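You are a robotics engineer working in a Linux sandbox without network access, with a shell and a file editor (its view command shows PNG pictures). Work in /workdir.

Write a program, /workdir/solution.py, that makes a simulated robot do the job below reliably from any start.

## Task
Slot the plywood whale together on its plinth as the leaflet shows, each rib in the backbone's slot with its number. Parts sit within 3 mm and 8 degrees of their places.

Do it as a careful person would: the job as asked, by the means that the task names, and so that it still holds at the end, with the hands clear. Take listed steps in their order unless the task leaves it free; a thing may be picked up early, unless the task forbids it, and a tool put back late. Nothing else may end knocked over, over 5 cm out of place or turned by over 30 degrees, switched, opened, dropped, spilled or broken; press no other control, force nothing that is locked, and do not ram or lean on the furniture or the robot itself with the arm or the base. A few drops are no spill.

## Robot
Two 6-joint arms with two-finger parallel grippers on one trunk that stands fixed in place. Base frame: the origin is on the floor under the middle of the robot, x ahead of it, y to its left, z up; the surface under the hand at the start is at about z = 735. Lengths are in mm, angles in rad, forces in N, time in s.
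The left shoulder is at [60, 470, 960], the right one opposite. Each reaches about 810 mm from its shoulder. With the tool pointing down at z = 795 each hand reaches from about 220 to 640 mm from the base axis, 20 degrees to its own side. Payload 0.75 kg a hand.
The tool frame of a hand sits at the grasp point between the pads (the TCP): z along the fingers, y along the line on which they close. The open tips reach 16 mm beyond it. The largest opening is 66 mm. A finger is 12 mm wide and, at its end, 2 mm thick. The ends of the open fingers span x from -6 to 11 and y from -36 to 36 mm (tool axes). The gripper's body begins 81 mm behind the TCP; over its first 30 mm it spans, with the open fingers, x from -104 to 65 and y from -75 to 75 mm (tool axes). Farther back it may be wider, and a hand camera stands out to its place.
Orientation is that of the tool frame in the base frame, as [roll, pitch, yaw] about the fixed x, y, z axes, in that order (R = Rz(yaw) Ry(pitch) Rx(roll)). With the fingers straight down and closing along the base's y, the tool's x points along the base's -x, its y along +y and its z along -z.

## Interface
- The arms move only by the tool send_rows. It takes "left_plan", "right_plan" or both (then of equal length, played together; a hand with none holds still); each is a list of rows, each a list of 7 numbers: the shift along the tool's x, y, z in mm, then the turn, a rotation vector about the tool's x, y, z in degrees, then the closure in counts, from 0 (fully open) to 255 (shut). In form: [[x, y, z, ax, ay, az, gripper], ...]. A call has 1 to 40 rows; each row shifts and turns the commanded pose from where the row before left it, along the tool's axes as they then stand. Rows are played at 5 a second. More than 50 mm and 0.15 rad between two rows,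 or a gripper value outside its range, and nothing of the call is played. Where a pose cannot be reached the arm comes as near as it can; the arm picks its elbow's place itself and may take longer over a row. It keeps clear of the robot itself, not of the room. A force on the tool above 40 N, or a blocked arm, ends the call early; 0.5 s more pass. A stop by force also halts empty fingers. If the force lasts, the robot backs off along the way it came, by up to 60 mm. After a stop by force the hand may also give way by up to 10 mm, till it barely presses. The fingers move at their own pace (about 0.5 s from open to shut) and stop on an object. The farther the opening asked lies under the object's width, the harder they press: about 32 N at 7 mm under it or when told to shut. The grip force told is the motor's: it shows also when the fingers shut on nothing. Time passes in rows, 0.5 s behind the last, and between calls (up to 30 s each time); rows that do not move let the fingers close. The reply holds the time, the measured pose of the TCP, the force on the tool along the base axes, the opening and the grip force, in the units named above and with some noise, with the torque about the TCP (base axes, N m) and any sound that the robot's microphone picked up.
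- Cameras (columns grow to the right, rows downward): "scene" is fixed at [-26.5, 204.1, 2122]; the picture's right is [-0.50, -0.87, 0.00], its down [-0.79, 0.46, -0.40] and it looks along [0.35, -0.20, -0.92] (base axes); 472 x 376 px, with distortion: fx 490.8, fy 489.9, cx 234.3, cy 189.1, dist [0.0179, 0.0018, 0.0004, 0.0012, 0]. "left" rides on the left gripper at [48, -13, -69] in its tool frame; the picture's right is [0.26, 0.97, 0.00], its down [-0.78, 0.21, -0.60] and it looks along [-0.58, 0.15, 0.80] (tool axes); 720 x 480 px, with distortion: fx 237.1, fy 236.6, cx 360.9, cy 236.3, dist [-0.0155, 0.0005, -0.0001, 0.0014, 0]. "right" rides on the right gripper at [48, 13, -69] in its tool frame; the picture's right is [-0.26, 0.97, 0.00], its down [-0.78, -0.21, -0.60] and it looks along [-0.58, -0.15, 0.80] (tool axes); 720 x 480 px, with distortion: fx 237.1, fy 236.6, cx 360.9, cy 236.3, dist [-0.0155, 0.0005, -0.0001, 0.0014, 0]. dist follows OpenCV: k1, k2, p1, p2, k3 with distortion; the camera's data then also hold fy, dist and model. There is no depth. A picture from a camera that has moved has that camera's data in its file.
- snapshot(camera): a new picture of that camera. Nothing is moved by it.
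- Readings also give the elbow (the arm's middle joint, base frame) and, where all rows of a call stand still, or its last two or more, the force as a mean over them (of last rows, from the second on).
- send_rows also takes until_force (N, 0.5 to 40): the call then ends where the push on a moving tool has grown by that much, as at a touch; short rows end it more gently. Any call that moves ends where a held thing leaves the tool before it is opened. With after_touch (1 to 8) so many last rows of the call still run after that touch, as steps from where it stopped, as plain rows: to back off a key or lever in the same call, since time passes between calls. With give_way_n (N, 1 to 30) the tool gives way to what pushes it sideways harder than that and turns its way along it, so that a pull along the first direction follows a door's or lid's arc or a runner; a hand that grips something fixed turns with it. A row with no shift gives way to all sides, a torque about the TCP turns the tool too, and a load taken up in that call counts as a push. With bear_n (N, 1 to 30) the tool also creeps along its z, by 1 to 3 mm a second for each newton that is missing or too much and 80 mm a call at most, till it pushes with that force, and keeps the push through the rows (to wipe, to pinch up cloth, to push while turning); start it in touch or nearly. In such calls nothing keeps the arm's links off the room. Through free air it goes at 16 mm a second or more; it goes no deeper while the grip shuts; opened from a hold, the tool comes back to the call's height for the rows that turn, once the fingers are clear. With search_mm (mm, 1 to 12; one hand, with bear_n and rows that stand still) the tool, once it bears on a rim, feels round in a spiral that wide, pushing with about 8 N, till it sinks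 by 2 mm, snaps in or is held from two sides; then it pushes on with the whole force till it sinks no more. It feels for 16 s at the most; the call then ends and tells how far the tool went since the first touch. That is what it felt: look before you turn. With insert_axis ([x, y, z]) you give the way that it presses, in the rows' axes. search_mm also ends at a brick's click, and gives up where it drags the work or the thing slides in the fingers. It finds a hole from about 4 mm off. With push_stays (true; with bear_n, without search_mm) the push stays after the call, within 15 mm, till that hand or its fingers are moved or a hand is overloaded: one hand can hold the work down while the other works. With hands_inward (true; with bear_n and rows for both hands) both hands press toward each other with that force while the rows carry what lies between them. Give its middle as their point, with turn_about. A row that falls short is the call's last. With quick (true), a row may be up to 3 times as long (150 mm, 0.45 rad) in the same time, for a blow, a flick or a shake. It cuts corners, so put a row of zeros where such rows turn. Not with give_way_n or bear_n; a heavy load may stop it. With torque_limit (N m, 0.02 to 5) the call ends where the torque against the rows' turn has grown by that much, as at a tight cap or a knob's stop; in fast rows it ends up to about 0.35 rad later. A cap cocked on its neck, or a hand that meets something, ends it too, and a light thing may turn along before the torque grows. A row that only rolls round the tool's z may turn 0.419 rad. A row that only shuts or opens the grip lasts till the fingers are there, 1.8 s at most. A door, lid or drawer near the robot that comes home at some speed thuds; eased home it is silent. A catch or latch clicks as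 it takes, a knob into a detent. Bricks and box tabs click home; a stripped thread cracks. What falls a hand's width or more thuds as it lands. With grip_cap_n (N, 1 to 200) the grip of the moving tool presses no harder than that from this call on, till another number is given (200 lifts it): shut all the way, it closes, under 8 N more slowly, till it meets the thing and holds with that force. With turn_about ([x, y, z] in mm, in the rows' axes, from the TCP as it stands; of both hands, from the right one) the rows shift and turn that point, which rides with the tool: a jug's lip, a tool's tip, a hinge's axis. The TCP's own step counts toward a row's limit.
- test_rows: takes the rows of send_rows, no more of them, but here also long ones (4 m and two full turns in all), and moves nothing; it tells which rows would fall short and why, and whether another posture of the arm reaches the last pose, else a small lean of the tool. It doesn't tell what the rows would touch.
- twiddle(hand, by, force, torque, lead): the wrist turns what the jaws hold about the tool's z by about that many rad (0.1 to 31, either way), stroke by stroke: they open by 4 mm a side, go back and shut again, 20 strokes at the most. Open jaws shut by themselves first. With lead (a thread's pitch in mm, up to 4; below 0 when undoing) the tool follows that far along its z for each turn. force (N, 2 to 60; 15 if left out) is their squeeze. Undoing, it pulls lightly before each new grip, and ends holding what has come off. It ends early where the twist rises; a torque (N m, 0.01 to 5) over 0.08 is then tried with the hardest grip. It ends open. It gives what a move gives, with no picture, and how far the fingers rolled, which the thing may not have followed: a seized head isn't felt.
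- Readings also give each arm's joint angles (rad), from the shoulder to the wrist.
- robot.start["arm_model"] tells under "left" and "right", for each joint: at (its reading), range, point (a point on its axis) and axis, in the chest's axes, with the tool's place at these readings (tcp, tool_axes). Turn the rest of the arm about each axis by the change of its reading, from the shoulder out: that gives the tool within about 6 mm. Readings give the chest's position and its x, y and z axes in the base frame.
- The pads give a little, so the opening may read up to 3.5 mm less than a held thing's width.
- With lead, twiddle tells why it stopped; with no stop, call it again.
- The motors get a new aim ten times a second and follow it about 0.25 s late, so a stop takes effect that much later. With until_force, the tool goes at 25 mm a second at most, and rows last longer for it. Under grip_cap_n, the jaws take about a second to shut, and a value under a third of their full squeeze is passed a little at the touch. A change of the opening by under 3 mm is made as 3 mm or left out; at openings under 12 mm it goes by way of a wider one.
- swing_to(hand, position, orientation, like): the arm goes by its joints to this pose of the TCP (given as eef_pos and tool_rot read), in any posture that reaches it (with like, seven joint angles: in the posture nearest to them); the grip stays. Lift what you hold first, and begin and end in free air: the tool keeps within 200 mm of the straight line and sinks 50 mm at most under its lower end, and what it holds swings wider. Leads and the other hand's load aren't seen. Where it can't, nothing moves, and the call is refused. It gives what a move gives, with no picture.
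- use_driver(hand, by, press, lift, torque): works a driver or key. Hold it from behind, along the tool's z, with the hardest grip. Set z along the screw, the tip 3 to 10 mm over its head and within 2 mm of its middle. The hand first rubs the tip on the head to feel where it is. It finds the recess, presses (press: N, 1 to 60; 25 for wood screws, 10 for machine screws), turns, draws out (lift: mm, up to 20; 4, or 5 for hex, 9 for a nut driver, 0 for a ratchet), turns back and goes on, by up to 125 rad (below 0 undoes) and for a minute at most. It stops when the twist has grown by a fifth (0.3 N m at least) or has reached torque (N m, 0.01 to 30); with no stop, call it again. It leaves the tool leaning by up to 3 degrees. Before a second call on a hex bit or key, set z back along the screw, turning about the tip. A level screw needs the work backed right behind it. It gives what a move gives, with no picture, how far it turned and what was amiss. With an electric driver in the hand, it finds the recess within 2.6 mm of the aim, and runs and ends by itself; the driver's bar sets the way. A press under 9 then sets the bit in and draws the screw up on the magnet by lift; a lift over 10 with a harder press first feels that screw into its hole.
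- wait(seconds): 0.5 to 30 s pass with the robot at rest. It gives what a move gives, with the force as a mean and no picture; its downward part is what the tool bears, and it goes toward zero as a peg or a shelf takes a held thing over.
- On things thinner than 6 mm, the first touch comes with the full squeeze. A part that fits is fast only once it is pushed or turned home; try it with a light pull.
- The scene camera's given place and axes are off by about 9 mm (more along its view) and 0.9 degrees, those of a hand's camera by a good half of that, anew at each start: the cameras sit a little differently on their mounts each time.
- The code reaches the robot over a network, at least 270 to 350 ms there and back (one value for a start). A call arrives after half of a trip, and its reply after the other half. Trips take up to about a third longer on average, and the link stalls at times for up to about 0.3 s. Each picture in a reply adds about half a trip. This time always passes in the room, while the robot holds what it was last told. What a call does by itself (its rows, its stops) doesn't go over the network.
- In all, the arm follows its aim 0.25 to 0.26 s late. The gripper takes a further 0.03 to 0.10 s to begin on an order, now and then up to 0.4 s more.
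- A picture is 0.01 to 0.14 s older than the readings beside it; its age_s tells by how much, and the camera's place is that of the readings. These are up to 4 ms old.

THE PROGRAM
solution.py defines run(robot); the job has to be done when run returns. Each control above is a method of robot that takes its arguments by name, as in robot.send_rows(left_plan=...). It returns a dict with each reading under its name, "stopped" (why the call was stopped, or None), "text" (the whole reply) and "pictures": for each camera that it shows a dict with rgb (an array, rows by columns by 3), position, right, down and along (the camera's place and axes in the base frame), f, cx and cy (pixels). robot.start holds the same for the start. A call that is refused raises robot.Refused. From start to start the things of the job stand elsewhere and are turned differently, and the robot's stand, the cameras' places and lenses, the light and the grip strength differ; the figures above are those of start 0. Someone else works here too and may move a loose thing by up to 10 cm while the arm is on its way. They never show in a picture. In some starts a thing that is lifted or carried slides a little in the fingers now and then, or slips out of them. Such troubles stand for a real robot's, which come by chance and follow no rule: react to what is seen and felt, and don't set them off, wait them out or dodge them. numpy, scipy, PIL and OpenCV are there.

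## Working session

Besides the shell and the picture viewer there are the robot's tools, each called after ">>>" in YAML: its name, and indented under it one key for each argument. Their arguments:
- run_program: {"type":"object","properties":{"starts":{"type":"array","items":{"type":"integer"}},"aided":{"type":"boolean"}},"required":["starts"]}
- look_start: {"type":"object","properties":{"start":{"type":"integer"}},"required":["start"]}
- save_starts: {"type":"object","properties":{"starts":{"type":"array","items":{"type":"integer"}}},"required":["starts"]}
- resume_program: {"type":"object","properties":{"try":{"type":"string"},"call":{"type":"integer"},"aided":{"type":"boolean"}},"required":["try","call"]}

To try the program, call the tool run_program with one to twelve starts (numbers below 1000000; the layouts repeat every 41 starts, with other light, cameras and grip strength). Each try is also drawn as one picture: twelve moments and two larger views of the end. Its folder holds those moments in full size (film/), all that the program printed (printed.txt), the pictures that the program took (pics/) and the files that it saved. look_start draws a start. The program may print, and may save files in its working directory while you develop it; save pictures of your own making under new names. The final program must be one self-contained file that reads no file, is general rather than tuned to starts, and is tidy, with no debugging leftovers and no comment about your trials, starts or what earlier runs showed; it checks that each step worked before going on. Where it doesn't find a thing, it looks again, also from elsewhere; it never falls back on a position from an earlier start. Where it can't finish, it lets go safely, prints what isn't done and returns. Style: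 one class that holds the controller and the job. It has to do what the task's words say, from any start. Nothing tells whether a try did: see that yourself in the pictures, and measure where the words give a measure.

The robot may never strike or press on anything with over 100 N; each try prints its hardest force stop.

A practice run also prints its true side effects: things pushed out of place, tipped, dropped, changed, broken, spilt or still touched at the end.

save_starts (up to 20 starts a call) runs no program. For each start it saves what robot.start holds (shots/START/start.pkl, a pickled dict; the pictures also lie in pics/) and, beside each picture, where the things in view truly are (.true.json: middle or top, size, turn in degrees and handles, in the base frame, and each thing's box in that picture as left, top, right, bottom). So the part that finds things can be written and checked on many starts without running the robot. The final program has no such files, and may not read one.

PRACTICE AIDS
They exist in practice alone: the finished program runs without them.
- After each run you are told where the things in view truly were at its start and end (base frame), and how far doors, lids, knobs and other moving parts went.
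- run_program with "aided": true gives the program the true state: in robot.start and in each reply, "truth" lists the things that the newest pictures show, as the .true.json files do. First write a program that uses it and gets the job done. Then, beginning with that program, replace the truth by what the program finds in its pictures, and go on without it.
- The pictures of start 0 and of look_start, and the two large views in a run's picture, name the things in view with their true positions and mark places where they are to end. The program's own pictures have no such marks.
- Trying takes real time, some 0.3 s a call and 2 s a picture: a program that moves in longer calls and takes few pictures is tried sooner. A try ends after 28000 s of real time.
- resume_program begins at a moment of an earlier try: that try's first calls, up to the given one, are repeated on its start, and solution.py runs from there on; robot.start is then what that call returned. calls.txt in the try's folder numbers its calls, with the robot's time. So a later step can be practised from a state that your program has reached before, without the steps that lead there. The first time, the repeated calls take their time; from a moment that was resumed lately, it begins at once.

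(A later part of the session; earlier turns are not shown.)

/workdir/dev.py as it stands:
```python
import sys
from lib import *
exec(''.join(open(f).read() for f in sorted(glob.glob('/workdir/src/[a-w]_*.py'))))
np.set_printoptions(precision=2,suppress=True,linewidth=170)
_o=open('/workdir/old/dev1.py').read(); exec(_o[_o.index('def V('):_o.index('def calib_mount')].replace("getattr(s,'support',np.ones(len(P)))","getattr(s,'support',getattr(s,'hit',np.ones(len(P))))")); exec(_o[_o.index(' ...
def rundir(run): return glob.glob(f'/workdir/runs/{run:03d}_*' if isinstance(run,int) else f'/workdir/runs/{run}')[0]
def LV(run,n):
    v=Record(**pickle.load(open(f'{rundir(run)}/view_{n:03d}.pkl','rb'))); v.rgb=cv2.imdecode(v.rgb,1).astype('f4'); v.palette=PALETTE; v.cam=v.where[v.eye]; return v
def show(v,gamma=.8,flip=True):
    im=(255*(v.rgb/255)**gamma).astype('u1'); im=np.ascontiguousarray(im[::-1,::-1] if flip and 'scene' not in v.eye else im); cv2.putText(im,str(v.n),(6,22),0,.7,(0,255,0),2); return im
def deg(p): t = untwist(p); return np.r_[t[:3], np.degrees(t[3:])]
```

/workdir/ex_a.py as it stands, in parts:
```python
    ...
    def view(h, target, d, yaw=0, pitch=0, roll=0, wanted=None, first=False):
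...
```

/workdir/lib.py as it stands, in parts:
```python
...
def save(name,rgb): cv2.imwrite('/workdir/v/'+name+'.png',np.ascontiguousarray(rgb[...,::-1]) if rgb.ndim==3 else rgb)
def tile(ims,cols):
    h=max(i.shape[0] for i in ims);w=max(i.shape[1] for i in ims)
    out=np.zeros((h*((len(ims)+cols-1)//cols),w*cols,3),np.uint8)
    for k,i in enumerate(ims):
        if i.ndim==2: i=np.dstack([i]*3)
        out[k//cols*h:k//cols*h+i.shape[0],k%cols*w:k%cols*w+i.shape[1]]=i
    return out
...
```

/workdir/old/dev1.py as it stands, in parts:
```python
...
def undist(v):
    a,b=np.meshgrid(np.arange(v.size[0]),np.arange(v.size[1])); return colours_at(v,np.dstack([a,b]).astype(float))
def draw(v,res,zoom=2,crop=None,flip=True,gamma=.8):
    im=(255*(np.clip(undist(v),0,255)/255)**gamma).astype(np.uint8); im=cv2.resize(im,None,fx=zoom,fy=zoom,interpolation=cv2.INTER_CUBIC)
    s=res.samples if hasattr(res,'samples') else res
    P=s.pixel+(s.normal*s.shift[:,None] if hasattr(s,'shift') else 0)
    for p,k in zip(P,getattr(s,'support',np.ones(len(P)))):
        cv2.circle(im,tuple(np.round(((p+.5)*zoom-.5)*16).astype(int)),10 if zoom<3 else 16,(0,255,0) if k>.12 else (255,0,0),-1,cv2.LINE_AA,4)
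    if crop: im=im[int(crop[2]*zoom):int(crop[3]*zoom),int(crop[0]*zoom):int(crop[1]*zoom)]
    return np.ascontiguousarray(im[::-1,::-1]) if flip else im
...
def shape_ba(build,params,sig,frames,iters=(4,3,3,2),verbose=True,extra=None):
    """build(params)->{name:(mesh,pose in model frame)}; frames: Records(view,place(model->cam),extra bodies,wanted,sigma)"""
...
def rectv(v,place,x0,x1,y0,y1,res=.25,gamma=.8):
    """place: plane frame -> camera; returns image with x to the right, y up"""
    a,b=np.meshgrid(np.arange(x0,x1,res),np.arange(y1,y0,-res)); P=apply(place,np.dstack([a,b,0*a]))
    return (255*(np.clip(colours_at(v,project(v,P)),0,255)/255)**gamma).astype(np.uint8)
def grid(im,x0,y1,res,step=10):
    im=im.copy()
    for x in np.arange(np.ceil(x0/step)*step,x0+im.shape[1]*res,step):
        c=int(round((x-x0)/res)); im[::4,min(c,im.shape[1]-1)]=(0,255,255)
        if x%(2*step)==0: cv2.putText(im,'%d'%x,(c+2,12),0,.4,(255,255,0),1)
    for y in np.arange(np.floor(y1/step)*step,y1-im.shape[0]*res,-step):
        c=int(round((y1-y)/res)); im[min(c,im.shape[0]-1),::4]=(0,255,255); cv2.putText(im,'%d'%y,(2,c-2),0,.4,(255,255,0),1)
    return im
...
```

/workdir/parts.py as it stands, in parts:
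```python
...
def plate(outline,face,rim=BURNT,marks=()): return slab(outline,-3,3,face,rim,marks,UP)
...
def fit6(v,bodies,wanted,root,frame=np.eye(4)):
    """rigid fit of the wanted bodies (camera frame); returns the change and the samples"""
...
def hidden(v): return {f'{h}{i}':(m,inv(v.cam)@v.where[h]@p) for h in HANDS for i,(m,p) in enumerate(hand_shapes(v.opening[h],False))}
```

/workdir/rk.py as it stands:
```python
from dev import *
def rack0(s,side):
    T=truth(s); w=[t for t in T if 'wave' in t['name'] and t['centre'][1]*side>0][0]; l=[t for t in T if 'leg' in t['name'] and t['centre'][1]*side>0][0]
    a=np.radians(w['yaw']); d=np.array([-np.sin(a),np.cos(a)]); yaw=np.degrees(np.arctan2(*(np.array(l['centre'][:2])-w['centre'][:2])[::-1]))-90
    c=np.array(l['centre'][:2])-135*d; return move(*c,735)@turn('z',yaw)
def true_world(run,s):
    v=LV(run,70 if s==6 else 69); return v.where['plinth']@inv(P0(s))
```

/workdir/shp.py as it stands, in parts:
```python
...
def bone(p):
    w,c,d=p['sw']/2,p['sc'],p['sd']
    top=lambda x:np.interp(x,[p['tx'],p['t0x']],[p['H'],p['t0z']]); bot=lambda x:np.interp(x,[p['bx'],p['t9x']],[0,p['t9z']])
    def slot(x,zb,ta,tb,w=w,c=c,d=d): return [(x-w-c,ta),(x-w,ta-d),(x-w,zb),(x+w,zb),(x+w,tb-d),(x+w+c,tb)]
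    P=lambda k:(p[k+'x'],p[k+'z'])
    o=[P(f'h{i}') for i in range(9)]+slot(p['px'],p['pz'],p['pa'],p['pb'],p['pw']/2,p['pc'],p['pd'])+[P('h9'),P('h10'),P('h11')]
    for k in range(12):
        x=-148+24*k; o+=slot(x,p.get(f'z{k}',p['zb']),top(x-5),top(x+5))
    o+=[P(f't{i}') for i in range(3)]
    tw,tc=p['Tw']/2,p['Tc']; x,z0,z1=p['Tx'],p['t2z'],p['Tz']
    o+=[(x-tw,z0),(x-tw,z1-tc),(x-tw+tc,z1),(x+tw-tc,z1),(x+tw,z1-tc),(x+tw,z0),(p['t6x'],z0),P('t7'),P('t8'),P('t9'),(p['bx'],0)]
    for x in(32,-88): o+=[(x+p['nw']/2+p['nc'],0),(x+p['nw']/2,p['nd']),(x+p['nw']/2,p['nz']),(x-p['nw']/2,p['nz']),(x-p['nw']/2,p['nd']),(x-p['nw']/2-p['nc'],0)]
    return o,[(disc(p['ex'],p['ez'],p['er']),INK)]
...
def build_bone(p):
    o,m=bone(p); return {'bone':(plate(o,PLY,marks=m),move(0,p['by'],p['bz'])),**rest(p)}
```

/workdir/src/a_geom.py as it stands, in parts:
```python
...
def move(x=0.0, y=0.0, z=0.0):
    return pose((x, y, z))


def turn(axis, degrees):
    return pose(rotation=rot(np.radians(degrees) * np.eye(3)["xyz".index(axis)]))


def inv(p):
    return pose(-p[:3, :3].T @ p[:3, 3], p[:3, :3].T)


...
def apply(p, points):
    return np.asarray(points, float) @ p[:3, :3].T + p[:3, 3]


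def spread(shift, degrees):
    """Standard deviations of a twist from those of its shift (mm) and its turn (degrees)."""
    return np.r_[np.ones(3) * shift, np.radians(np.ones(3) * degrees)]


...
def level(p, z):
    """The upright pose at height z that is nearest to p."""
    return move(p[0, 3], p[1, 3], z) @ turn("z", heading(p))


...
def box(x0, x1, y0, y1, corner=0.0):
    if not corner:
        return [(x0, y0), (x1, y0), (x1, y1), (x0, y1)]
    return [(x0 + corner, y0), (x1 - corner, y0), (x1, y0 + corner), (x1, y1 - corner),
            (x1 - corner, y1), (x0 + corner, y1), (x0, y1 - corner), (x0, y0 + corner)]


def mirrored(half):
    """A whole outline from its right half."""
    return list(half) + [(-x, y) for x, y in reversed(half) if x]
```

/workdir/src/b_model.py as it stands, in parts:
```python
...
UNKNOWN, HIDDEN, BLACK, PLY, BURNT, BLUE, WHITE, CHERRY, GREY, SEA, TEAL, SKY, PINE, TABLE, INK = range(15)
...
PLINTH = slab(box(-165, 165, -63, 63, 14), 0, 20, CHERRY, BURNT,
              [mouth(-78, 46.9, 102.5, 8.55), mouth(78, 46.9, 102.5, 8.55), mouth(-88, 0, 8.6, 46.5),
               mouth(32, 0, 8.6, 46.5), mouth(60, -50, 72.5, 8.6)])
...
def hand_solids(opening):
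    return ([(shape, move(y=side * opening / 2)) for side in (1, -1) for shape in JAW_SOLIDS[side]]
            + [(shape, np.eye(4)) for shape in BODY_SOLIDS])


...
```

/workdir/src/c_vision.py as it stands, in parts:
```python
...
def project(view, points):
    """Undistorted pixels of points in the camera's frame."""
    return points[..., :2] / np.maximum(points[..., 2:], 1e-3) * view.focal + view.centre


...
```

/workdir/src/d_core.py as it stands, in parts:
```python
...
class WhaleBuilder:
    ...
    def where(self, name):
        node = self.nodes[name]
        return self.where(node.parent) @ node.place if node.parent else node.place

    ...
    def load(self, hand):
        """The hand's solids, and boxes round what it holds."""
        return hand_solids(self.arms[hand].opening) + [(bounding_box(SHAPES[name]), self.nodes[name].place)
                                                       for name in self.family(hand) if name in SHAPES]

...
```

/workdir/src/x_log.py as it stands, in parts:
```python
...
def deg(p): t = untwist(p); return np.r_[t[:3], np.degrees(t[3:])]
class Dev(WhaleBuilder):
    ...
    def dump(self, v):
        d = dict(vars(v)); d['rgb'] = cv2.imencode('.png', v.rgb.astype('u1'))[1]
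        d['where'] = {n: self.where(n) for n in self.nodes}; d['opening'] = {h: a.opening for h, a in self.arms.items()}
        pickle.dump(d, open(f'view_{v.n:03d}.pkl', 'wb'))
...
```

View /workdir/v/a.png

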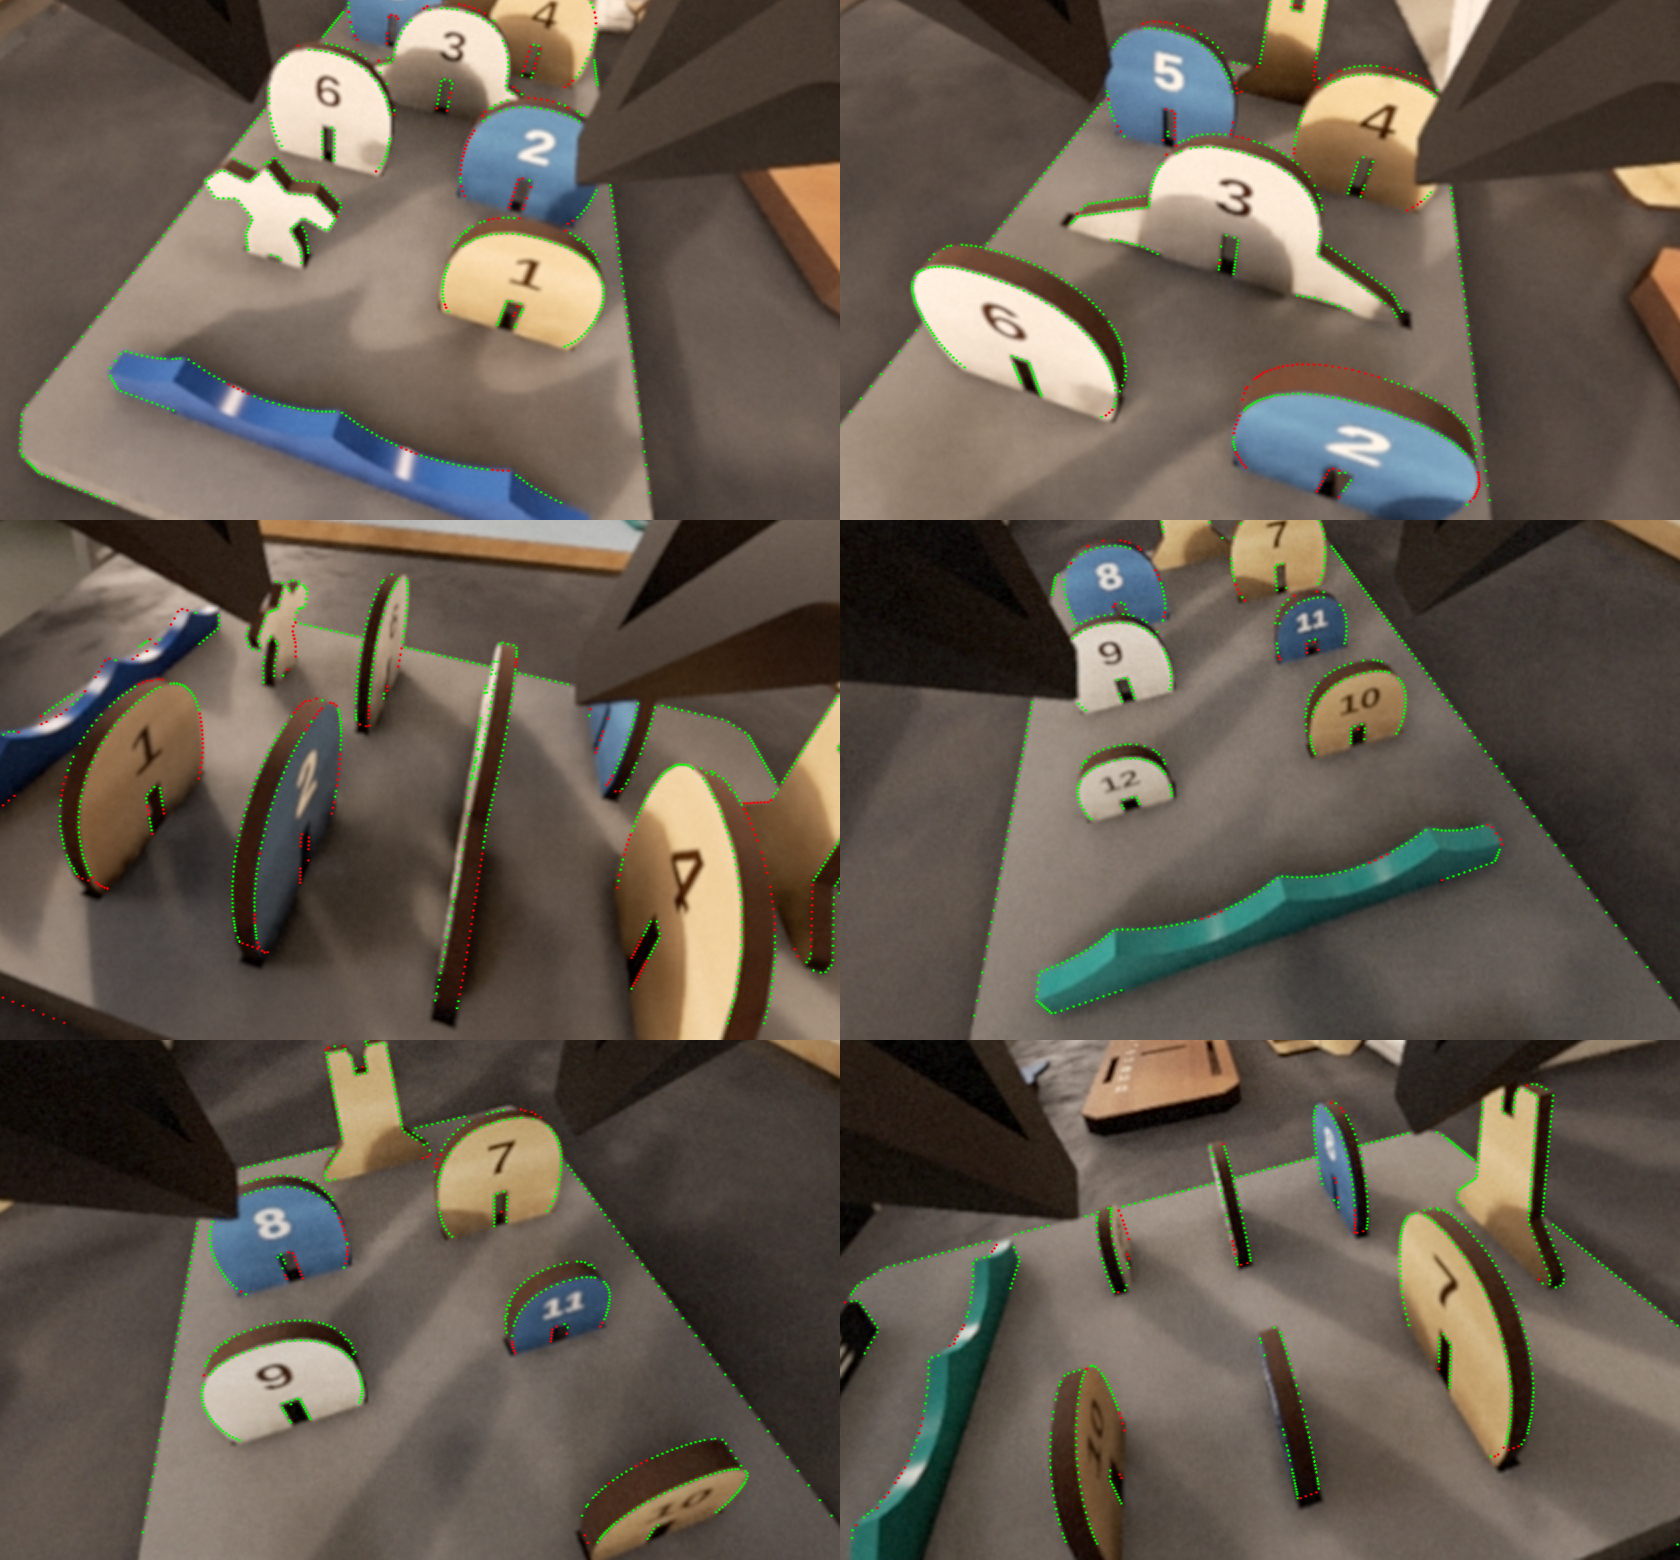

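```bash
cd /workdir; cat > t.py <<'E'
from parts import *
ims=[]
run='009_start6'
for n in (65,66,69,41,38):
    v=LV(run,n); F=v.where['plinth']@move(52,-141,0)
    ims.append(grid(rectv(v,inv(v.cam)@F@move(z=26),-70,70,-40,40,.25),-70,40,.25))
for n in (67,68,39,70):
    v=LV(run,n); F=v.where['plinth']@move(52,-141,10); c=project(v,apply(inv(v.cam)@F,(0,0,0))).astype(int)
    im=(255*(undist(v)/255)**.6).astype('u1'); im=np.pad(im,((100,100),(100,100),(0,0)))[c[1]+100-48:c[1]+100+48,c[0]+100-84:c[0]+100+84][::-1,::-1]; ims.append(cv2.resize(im,(560,320),interpolation=cv2.INTER_CUBIC))
save('a',tile(ims,3))
E
python t.py
```

```text
(no output)
```

View /workdir/v/a.png

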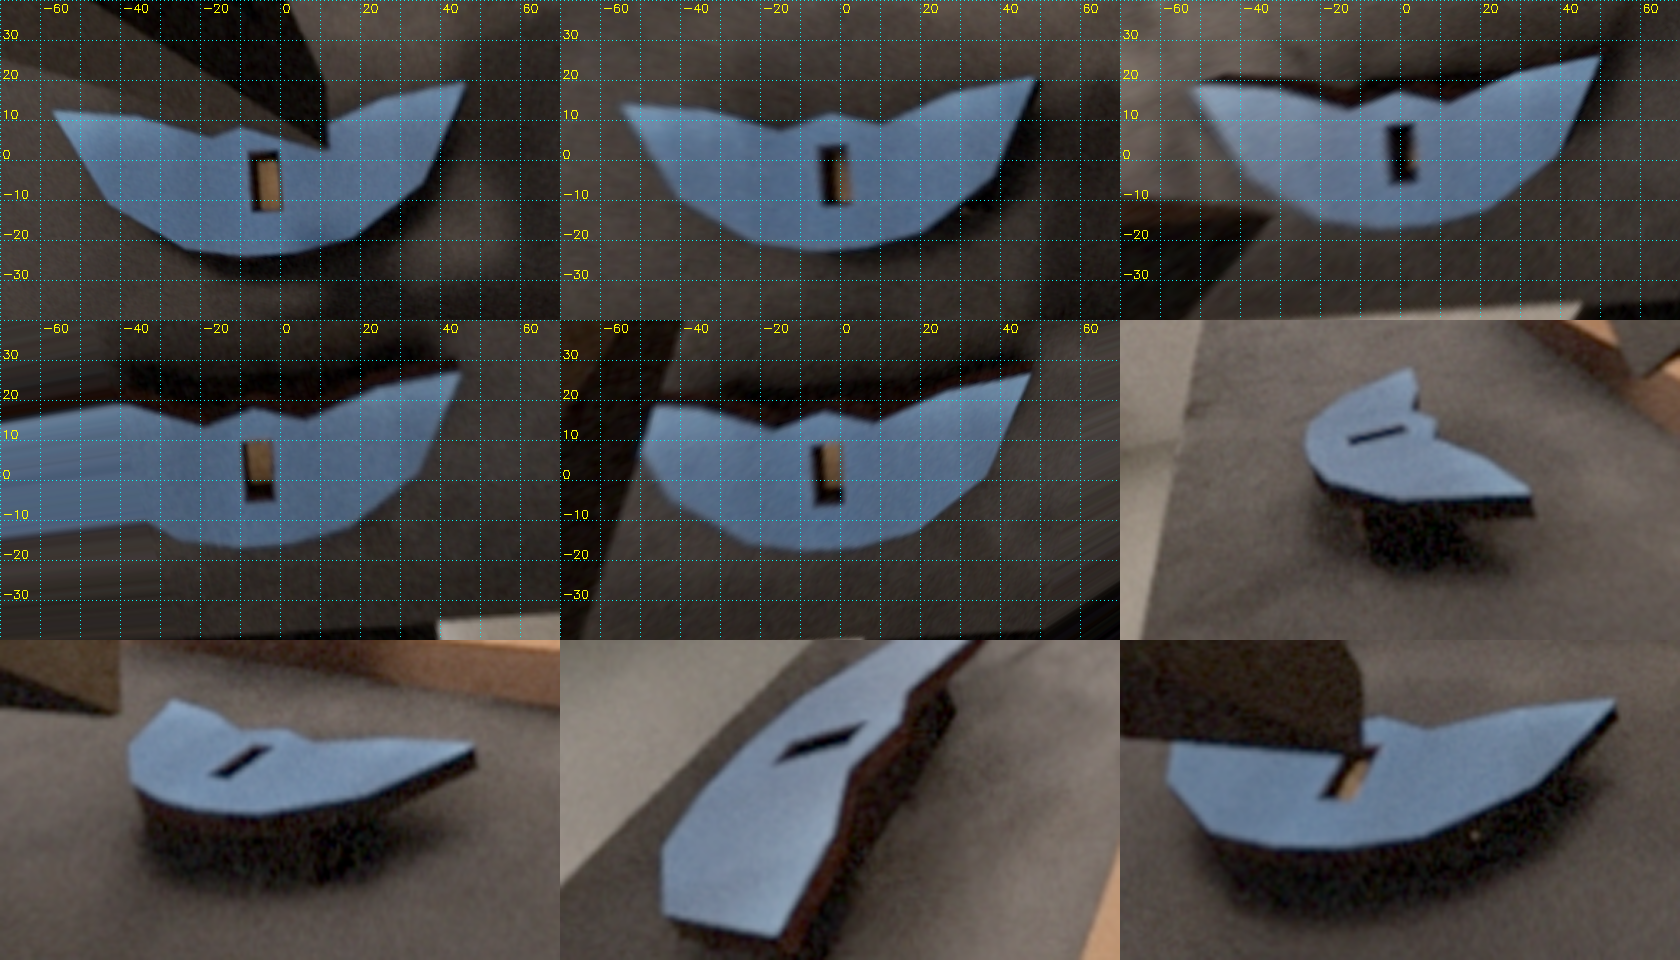

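```bash
cd /workdir; cat >> parts.py <<'E'
def fluke(p): return plate(mirrored([(0,p['c'])]+[(p[f'k{i}x'],p[f'k{i}z']) for i in range(6)]+[(0,p['e'])]),SKY,marks=[(box(-p['hw']/2,p['hw']/2,-p['hl']/2,p['hl']/2),INK)])
PF=dict(c=-19,e=15.5,hw=7,hl=15)
for i,q in enumerate([(10,-18.3),(22,-16),(41,-6),(53,21),(33,19),(13,13)]): PF[f'k{i}x'],PF[f'k{i}z']=q
def build_fluke(p): return {'fluke':(fluke(p),turn('x',-90))}
E
cat > t.py <<'E'
from parts import *
run='009_start6'; fr=[]; m=fluke(PF)
for n in (65,66,69,41,38,67,68,70,42,11,12):
    v=LV(run,n); pl=inv(v.cam)@v.where['plinth']@move(48,-141,17)@turn('z',4); ex=hidden(v)
    ch,sm=fit6(v,[(m,pl@turn('x',-90))]+list(ex.values()),[0],np.diag(spread(3,(.2,.2,2))),pl)
    fr.append(Record(view=v,place=ch@pl,extra=ex,key=n,sigma=spread(2,.1))); print(n,sm.hit.sum(),len(sm.hit),deg(inv(v.where['plinth'])@v.cam@ch@pl))
p=shape_ba(build_fluke,PF,{'*':2},fr,(5,4,3,3)); pickle.dump(p,open('fluke.pkl','wb'))
for f in fr: print(f.key,deg(inv(f.view.where['plinth'])@f.view.cam@f.place))
import shp
pb,_=pickle.load(open('bone.pkl','rb')); o,mk=shp.bone(pb); bm=plate(o,PLY,marks=mk); ims=[]
for n,x0,x1 in ((32,-250,-110),(33,-250,-110),(59,80,220),(60,80,220),(62,80,220),(63,80,220)):
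    v=LV(run,n); pl=inv(v.cam)@v.where['plinth']@move(20,125,22.5)@turn('z',3)
    if n!=32: pl=inv(v.cam)@G
    ch,sm=fit6(v,[(bm,pl)]+list(hidden(v).values()),[0],np.diag(spread((10,10,1),(.3,.3,2)) if n==32 else spread(1.5,.3)),pl)
    if n==32: G=v.cam@ch@pl
    print(n,sm.hit.sum(),len(sm.hit),deg(inv(v.where['plinth'])@v.cam@ch@pl))
    im=rectv(v,ch@pl@move(y=-3)@UP,x0,x1,-30,80,.2); cv2.polylines(im,[np.round((np.array(o)-(x0,80))*(5,-5)).astype('i4')],True,(255,0,0)); ims.append(grid(im,x0,80,.2))
pickle.dump(G,open('G6.pkl','wb'))
save('a',tile(ims,2))
E
python t.py
```

```text
65 78 128 [  47.32 -144.46   18.82    0.04   -0.01    4.41]
66 83 105 [  46.74 -143.96   17.85    0.02   -0.05    4.23]
69 101 147 [  46.55 -143.03   17.68   -0.03   -0.05    4.09]
41 81 109 [  45.83 -142.69   18.54   -0.01    0.02    4.55]
38 95 140 [  46.78 -142.81   18.81   -0.06   -0.05    4.37]
67 69 96 [  47.5  -143.68   17.62    0.     -0.06    4.33]
68 84 119 [  46.49 -144.29   17.58    0.05   -0.05    4.3 ]
70 64 121 [  45.83 -143.6    16.58    0.05   -0.06    4.65]
42 105 131 [  46.01 -143.     18.04   -0.06   -0.05    4.01]
11 25 27 [  45.64 -142.09   16.97    0.     -0.01    5.36]
12 99 128 [  45.25 -143.43   17.41   -0.08    0.05    3.95]
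n 1667 inl 0.818 med 0.101
c=-19.29(±0.3) e=16.15(±0.3) hw=7.86(±0.2) hl=15.77(±0.3) k0x=8.91(±1.5) k0z=-18.81(±0.3) k1x=21.97(±0.5) k1z=-16.07(±0.3) k2x=40.97(±0.3) k2z=-3.15(±0.3) k3x=53.89(±0.2) k3z=21.96(±0.2) k4x=32.08(±0.8) k4z=19.18(±0.3) k5x=12.96(±0.4) k5z=12.28(±0.2)
65 [  46.17 -144.06   17.55    0.04    0.05    4.27]
66 [  46.38 -144.11   17.51    0.02   -0.03    4.17]
69 [  46.18 -143.62   17.12   -0.03   -0.03    4.1 ]
41 [  45.96 -143.47   17.59   -0.     -0.07    4.43]
38 [  46.18 -143.74   17.79   -0.08   -0.09    4.27]
67 [  46.93 -143.89   17.4     0.01   -0.01    4.3 ]
68 [  46.8  -144.6    17.74    0.07   -0.01    4.29]
70 [  46.25 -144.16   17.26    0.03    0.02    4.57]
42 [  45.97 -143.39   17.85   -0.1    -0.03    4.04]
11 [  45.37 -142.42   17.45   -0.01   -0.01    5.33]
12 [  44.55 -142.84   18.29   -0.11    0.02    3.92]
32 397 464 [ 26.06 133.49  21.82  -0.38   0.01   3.07]
33 228 279 [ 25.96 133.44  21.51  -0.53   0.07   3.09]
59 473 552 [ 26.08 133.32  21.77  -0.41   0.06   3.05]
60 368 429 [ 25.64 133.35  21.56  -0.61   0.07   2.96]
62 267 306 [ 28.32 133.76  21.02  -0.45   0.12   3.14]
63 135 183 [ 27.42 133.77  21.05  -0.51   0.21   3.17]
```

View /workdir/v/a.png

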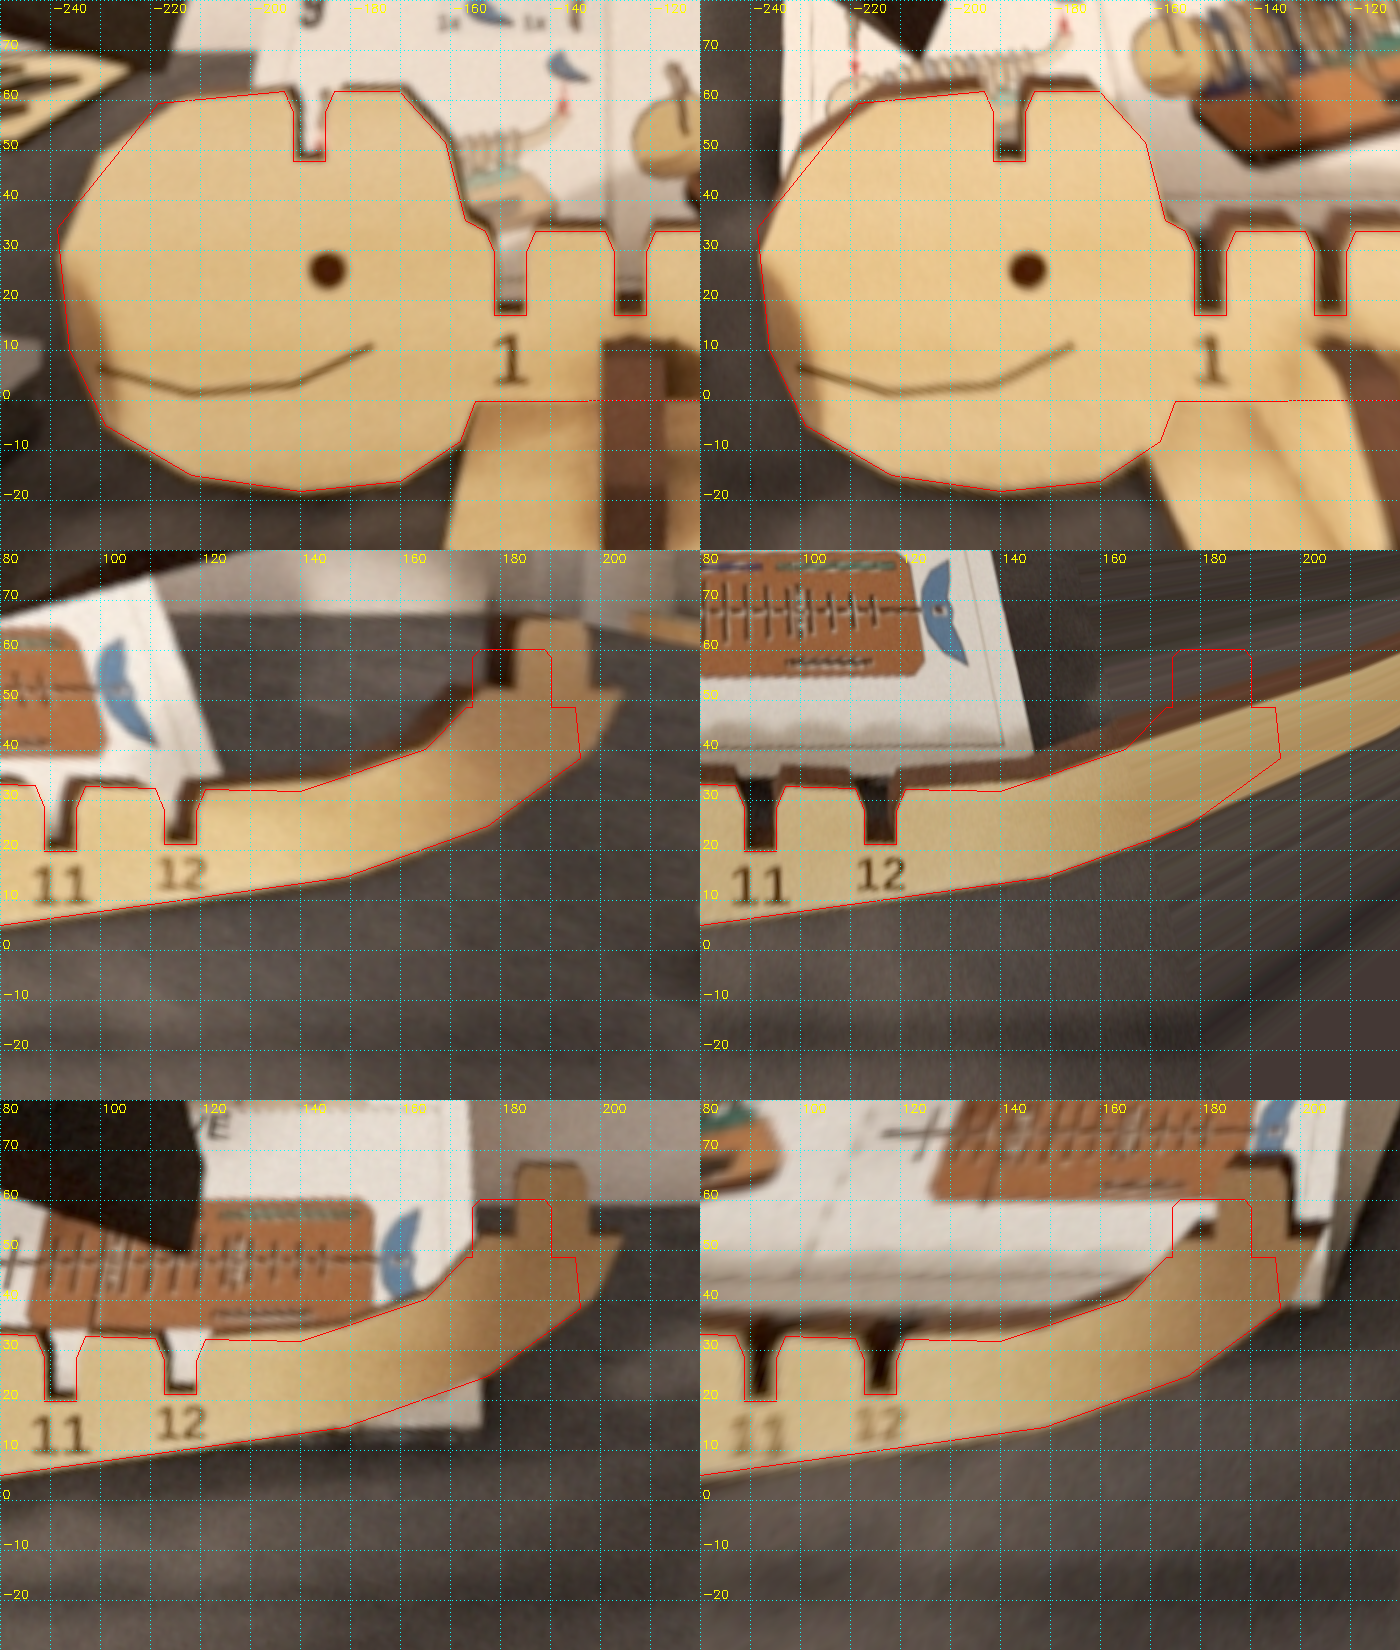

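```bash
cd /workdir; sed -i "s/o=\[P(f'h{i}') for i in range(9)\]/o=[P(f'h{i}') for i in (0,1,2,3,4,5,6,7,12,8)]/" shp.py; cat > t.py <<'E'
from parts import *
import shp
p,_=pickle.load(open('bone.pkl','rb')); p={k:float(v) for k,v in p.items()}
p.update(h12x=-232,h12z=49,h7x=-238,h7z=30,t2x=176,t2z=52.5,Tx=190,Tz=66,Tw=14,Tc=2,t6x=204,t7x=196,t7z=39,r0=-158,r1=42,rw=24,rt=5,rc=6,ka=-124,kb=8,kt=12,kw=22,ke=16,kh=36,ks=6,bz=22,by=0)
B=shp.build_bone(p); G=pickle.load(open('G6.pkl','rb')); G=level(G,735); fr=[]; run='009_start6'
for n in (5,6,7,8,9,10,11,12,13,29,30,31,32,33,34,35,36,37,38,39,40,41,42,43,59,60,61,62,63,64):
    v=LV(run,n); pl=inv(v.cam)@v.where['plinth']@inv(LV(run,32).where['plinth'])@G; ex={**hidden(v),'pl':(PLINTH,inv(v.cam)@v.where['plinth'])}
    ch,sm=fit6(v,[(m,pl@q) for m,q in B.values()]+list(ex.values()),[0,1,2,3],np.diag(spread(1.5,.3)),pl); print(n,'%d/%d'%(sm.hit.sum(),len(sm.hit)),end=' ')
    fr.append(Record(view=v,place=ch@pl,extra=ex,key=n,sigma=spread(2,.3)))
p=shape_ba(shp.build_bone,p,{'*':2,'by':.01,'bz':1},fr,(5,4,3,3)); pickle.dump((p,None),open('bone2.pkl','wb'))
ims=[]
for f in fr:
    if f.key in (9,12,32,61,59,41):
        c=project(f.view,apply(f.place,(-60,0,10))); c=np.clip(c,(140,90),(580,390)).astype(int); ims.append(draw(f.view,f.samples,3,(c[0]-140,c[0]+140,c[1]-90,c[1]+90)))
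save('a',tile(ims,2))
E
python t.py
```

```text
5 213/273 6 174/247 7 425/501 8 384/503 9 332/470 10 135/183 11 255/334 12 197/254 13 282/335 29 261/333 30 167/253 31 120/161 32 473/596 33 312/428 34 213/284 35 254/320 36 207/238 37 354/427 38 338/410 39 326/423 40 202/236 41 290/379 42 222/273 43 280/356 59 629/746 60 485/610 61 269/391 62 276/397 63 205/270 64 157/190 n 14662 inl 0.813 med 0.142
sw=6.00 sc=2.03 sd=4.47(±0.2) H=34.13(±0.2) tx=38.38(±1.9) bx=45.93(±1.2) zb=17.32(±0.2) z8=17.30(±0.2) z9=18.70(±0.2) z10=19.97(±0.3) z11=21.35(±0.2) px=-188.16 pz=48.17(±0.3) pa=62.06(±0.2) pb=62.05(±0.3) pw=6.25(±0.2) pc=1.95(±0.2) pd=4.06(±0.5) Tw=14.36(±0.3) Tc=2.07(±0.4) Tx=189.96(±0.2) Tz=66.19(±0.3) nw=5.97(±0.3) nc=2.17(±0.5) nd=3.82(±0.8) nz=7.76(±0.3) ex=-184.57 ez=26.07(±0.2) er=3.91 t6x=204.28(±0.5) h0x=-152.75(±0.8) h0z=3.17(±0.3) h1x=-157.66(±0.8) h1z=-8.17(±0.7) h2x=-169.93(±0.7) h2z=-16.27(±0.3) h3x=-189.99(±1.2) h3z=-18.34(±0.3) h4x=-212.36(±0.9) h4z=-15.40(±0.4) h5x=-229.22(±0.5) h5z=-5.44(±0.5) h6x=-236.41(±0.3) h6z=10.05(±0.9) h7x=-238.52(±0.3) h7z=29.27(±0.7) h8x=-214.65(±0.4) h8z=60.00(±0.3) h9x=-170.04(±0.3) h9z=61.97(±0.2) h10x=-161.06(±0.2) h10z=52.09(±0.4) h11x=-156.90(±0.2) h11z=36.08(±0.5) t0x=140.15(±0.6) t0z=32.25(±0.2) t1x=164.82(±0.5) t1z=40.32(±0.3) t2x=176.06(±0.5) t2z=52.25(±0.3) t7x=197.62(±0.7) t7z=39.35(±0.8) t8x=177.82(±1.0) t8z=24.81(±0.5) t9x=149.15(±0.9) t9z=14.51(±0.3) r0=-158.36 r1=42.36 rw=24.34 rt=5.46 rc=5.35(±0.2) ka=-123.91 kb=8.10 kt=11.71 kw=21.87 ke=19.23(±0.3) kh=35.25(±0.2) ks=12.22(±0.2) bz=21.41(±0.2) by=-0.00 h12x=-230.51(±0.3) h12z=48.89(±0.4)
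```

View /workdir/v/a.png

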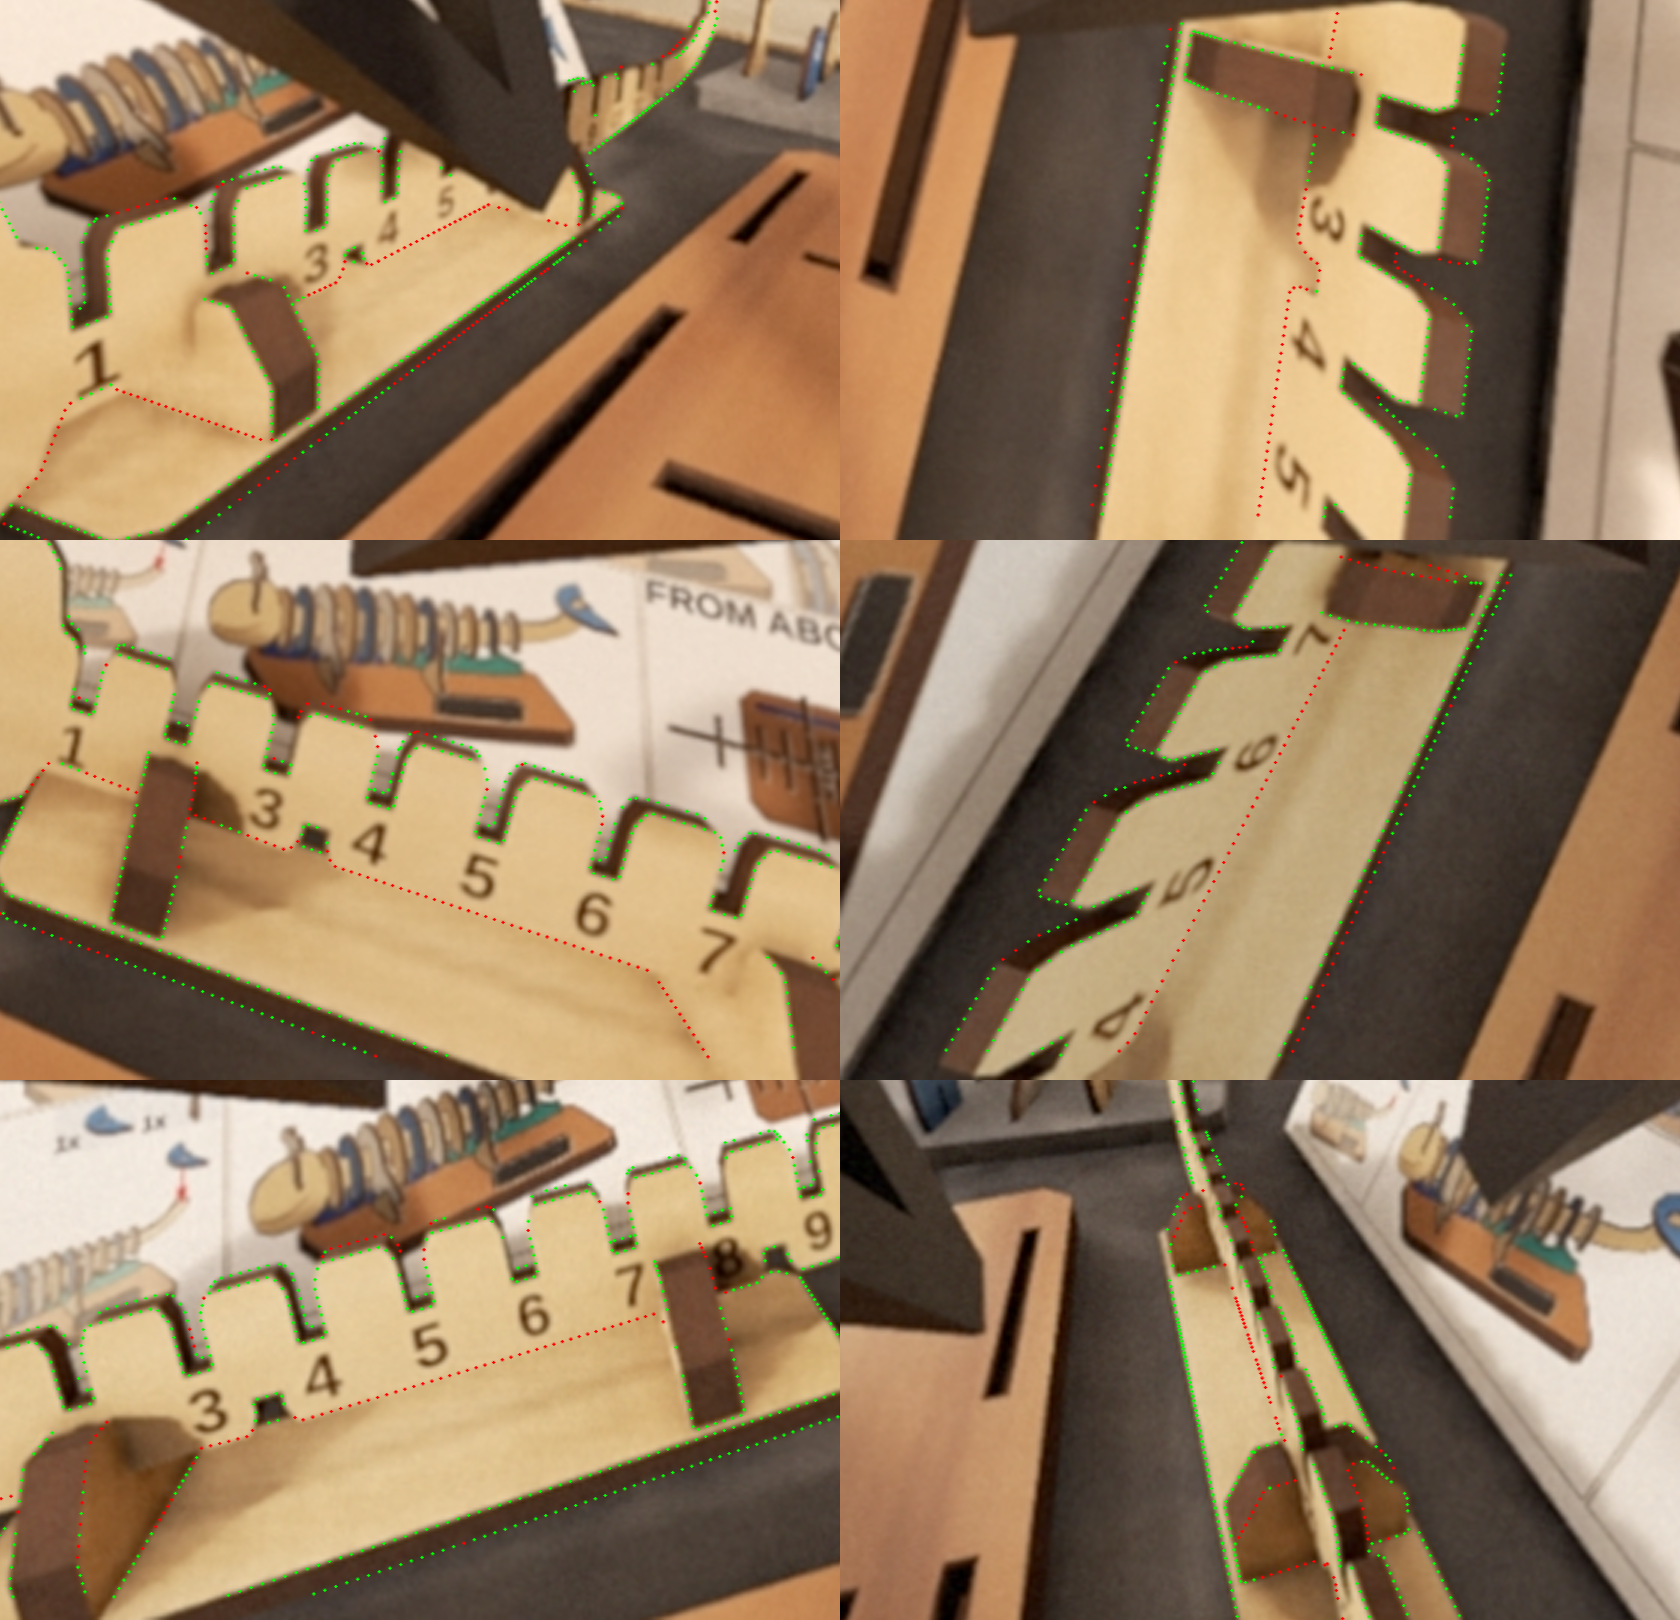

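```bash
cd /workdir; cat > t.py <<'E'
from parts import *
run='009_start6'; ims=[]
for n in (35,70):
    v=LV(run,n); im=(255*(undist(v)/255)).astype('u1')[::-1,::-1].copy()
    P=v.where['plinth']
    for x in range(-300,301,50):
        for y in (150,200,250):
            q=project(v,apply(inv(v.cam)@P,(x,y,0))); cv2.circle(im,(int(719-q[0]),int(479-q[1])),2,(255,0,0) if x else (0,255,0),-1)
    ims.append(im)
for r,n in (('009_start6',71),('009_start6',73),('009_start6',72),('009_start6',74)):
    v=LV(r,n); im=(255*(undist(v)/255)**.5).astype('u1'); z=3; im=cv2.resize(im,None,fx=z,fy=z,interpolation=cv2.INTER_CUBIC)
    for m,p in hand_solids(v.opening['left']):
        q=(project(v,apply(inv(v.cam)@v.where['left']@p,m.points))+.5)*z
        for a,b in m.edges: cv2.line(im,tuple(q[a].astype(int)),tuple(q[b].astype(int)),(0,255,0),1)
    ims.append(im[::-1,::-1][900:1440,720:1440])
save('a',tile(ims,2))
E
python t.py
```

```text
(no output)
```

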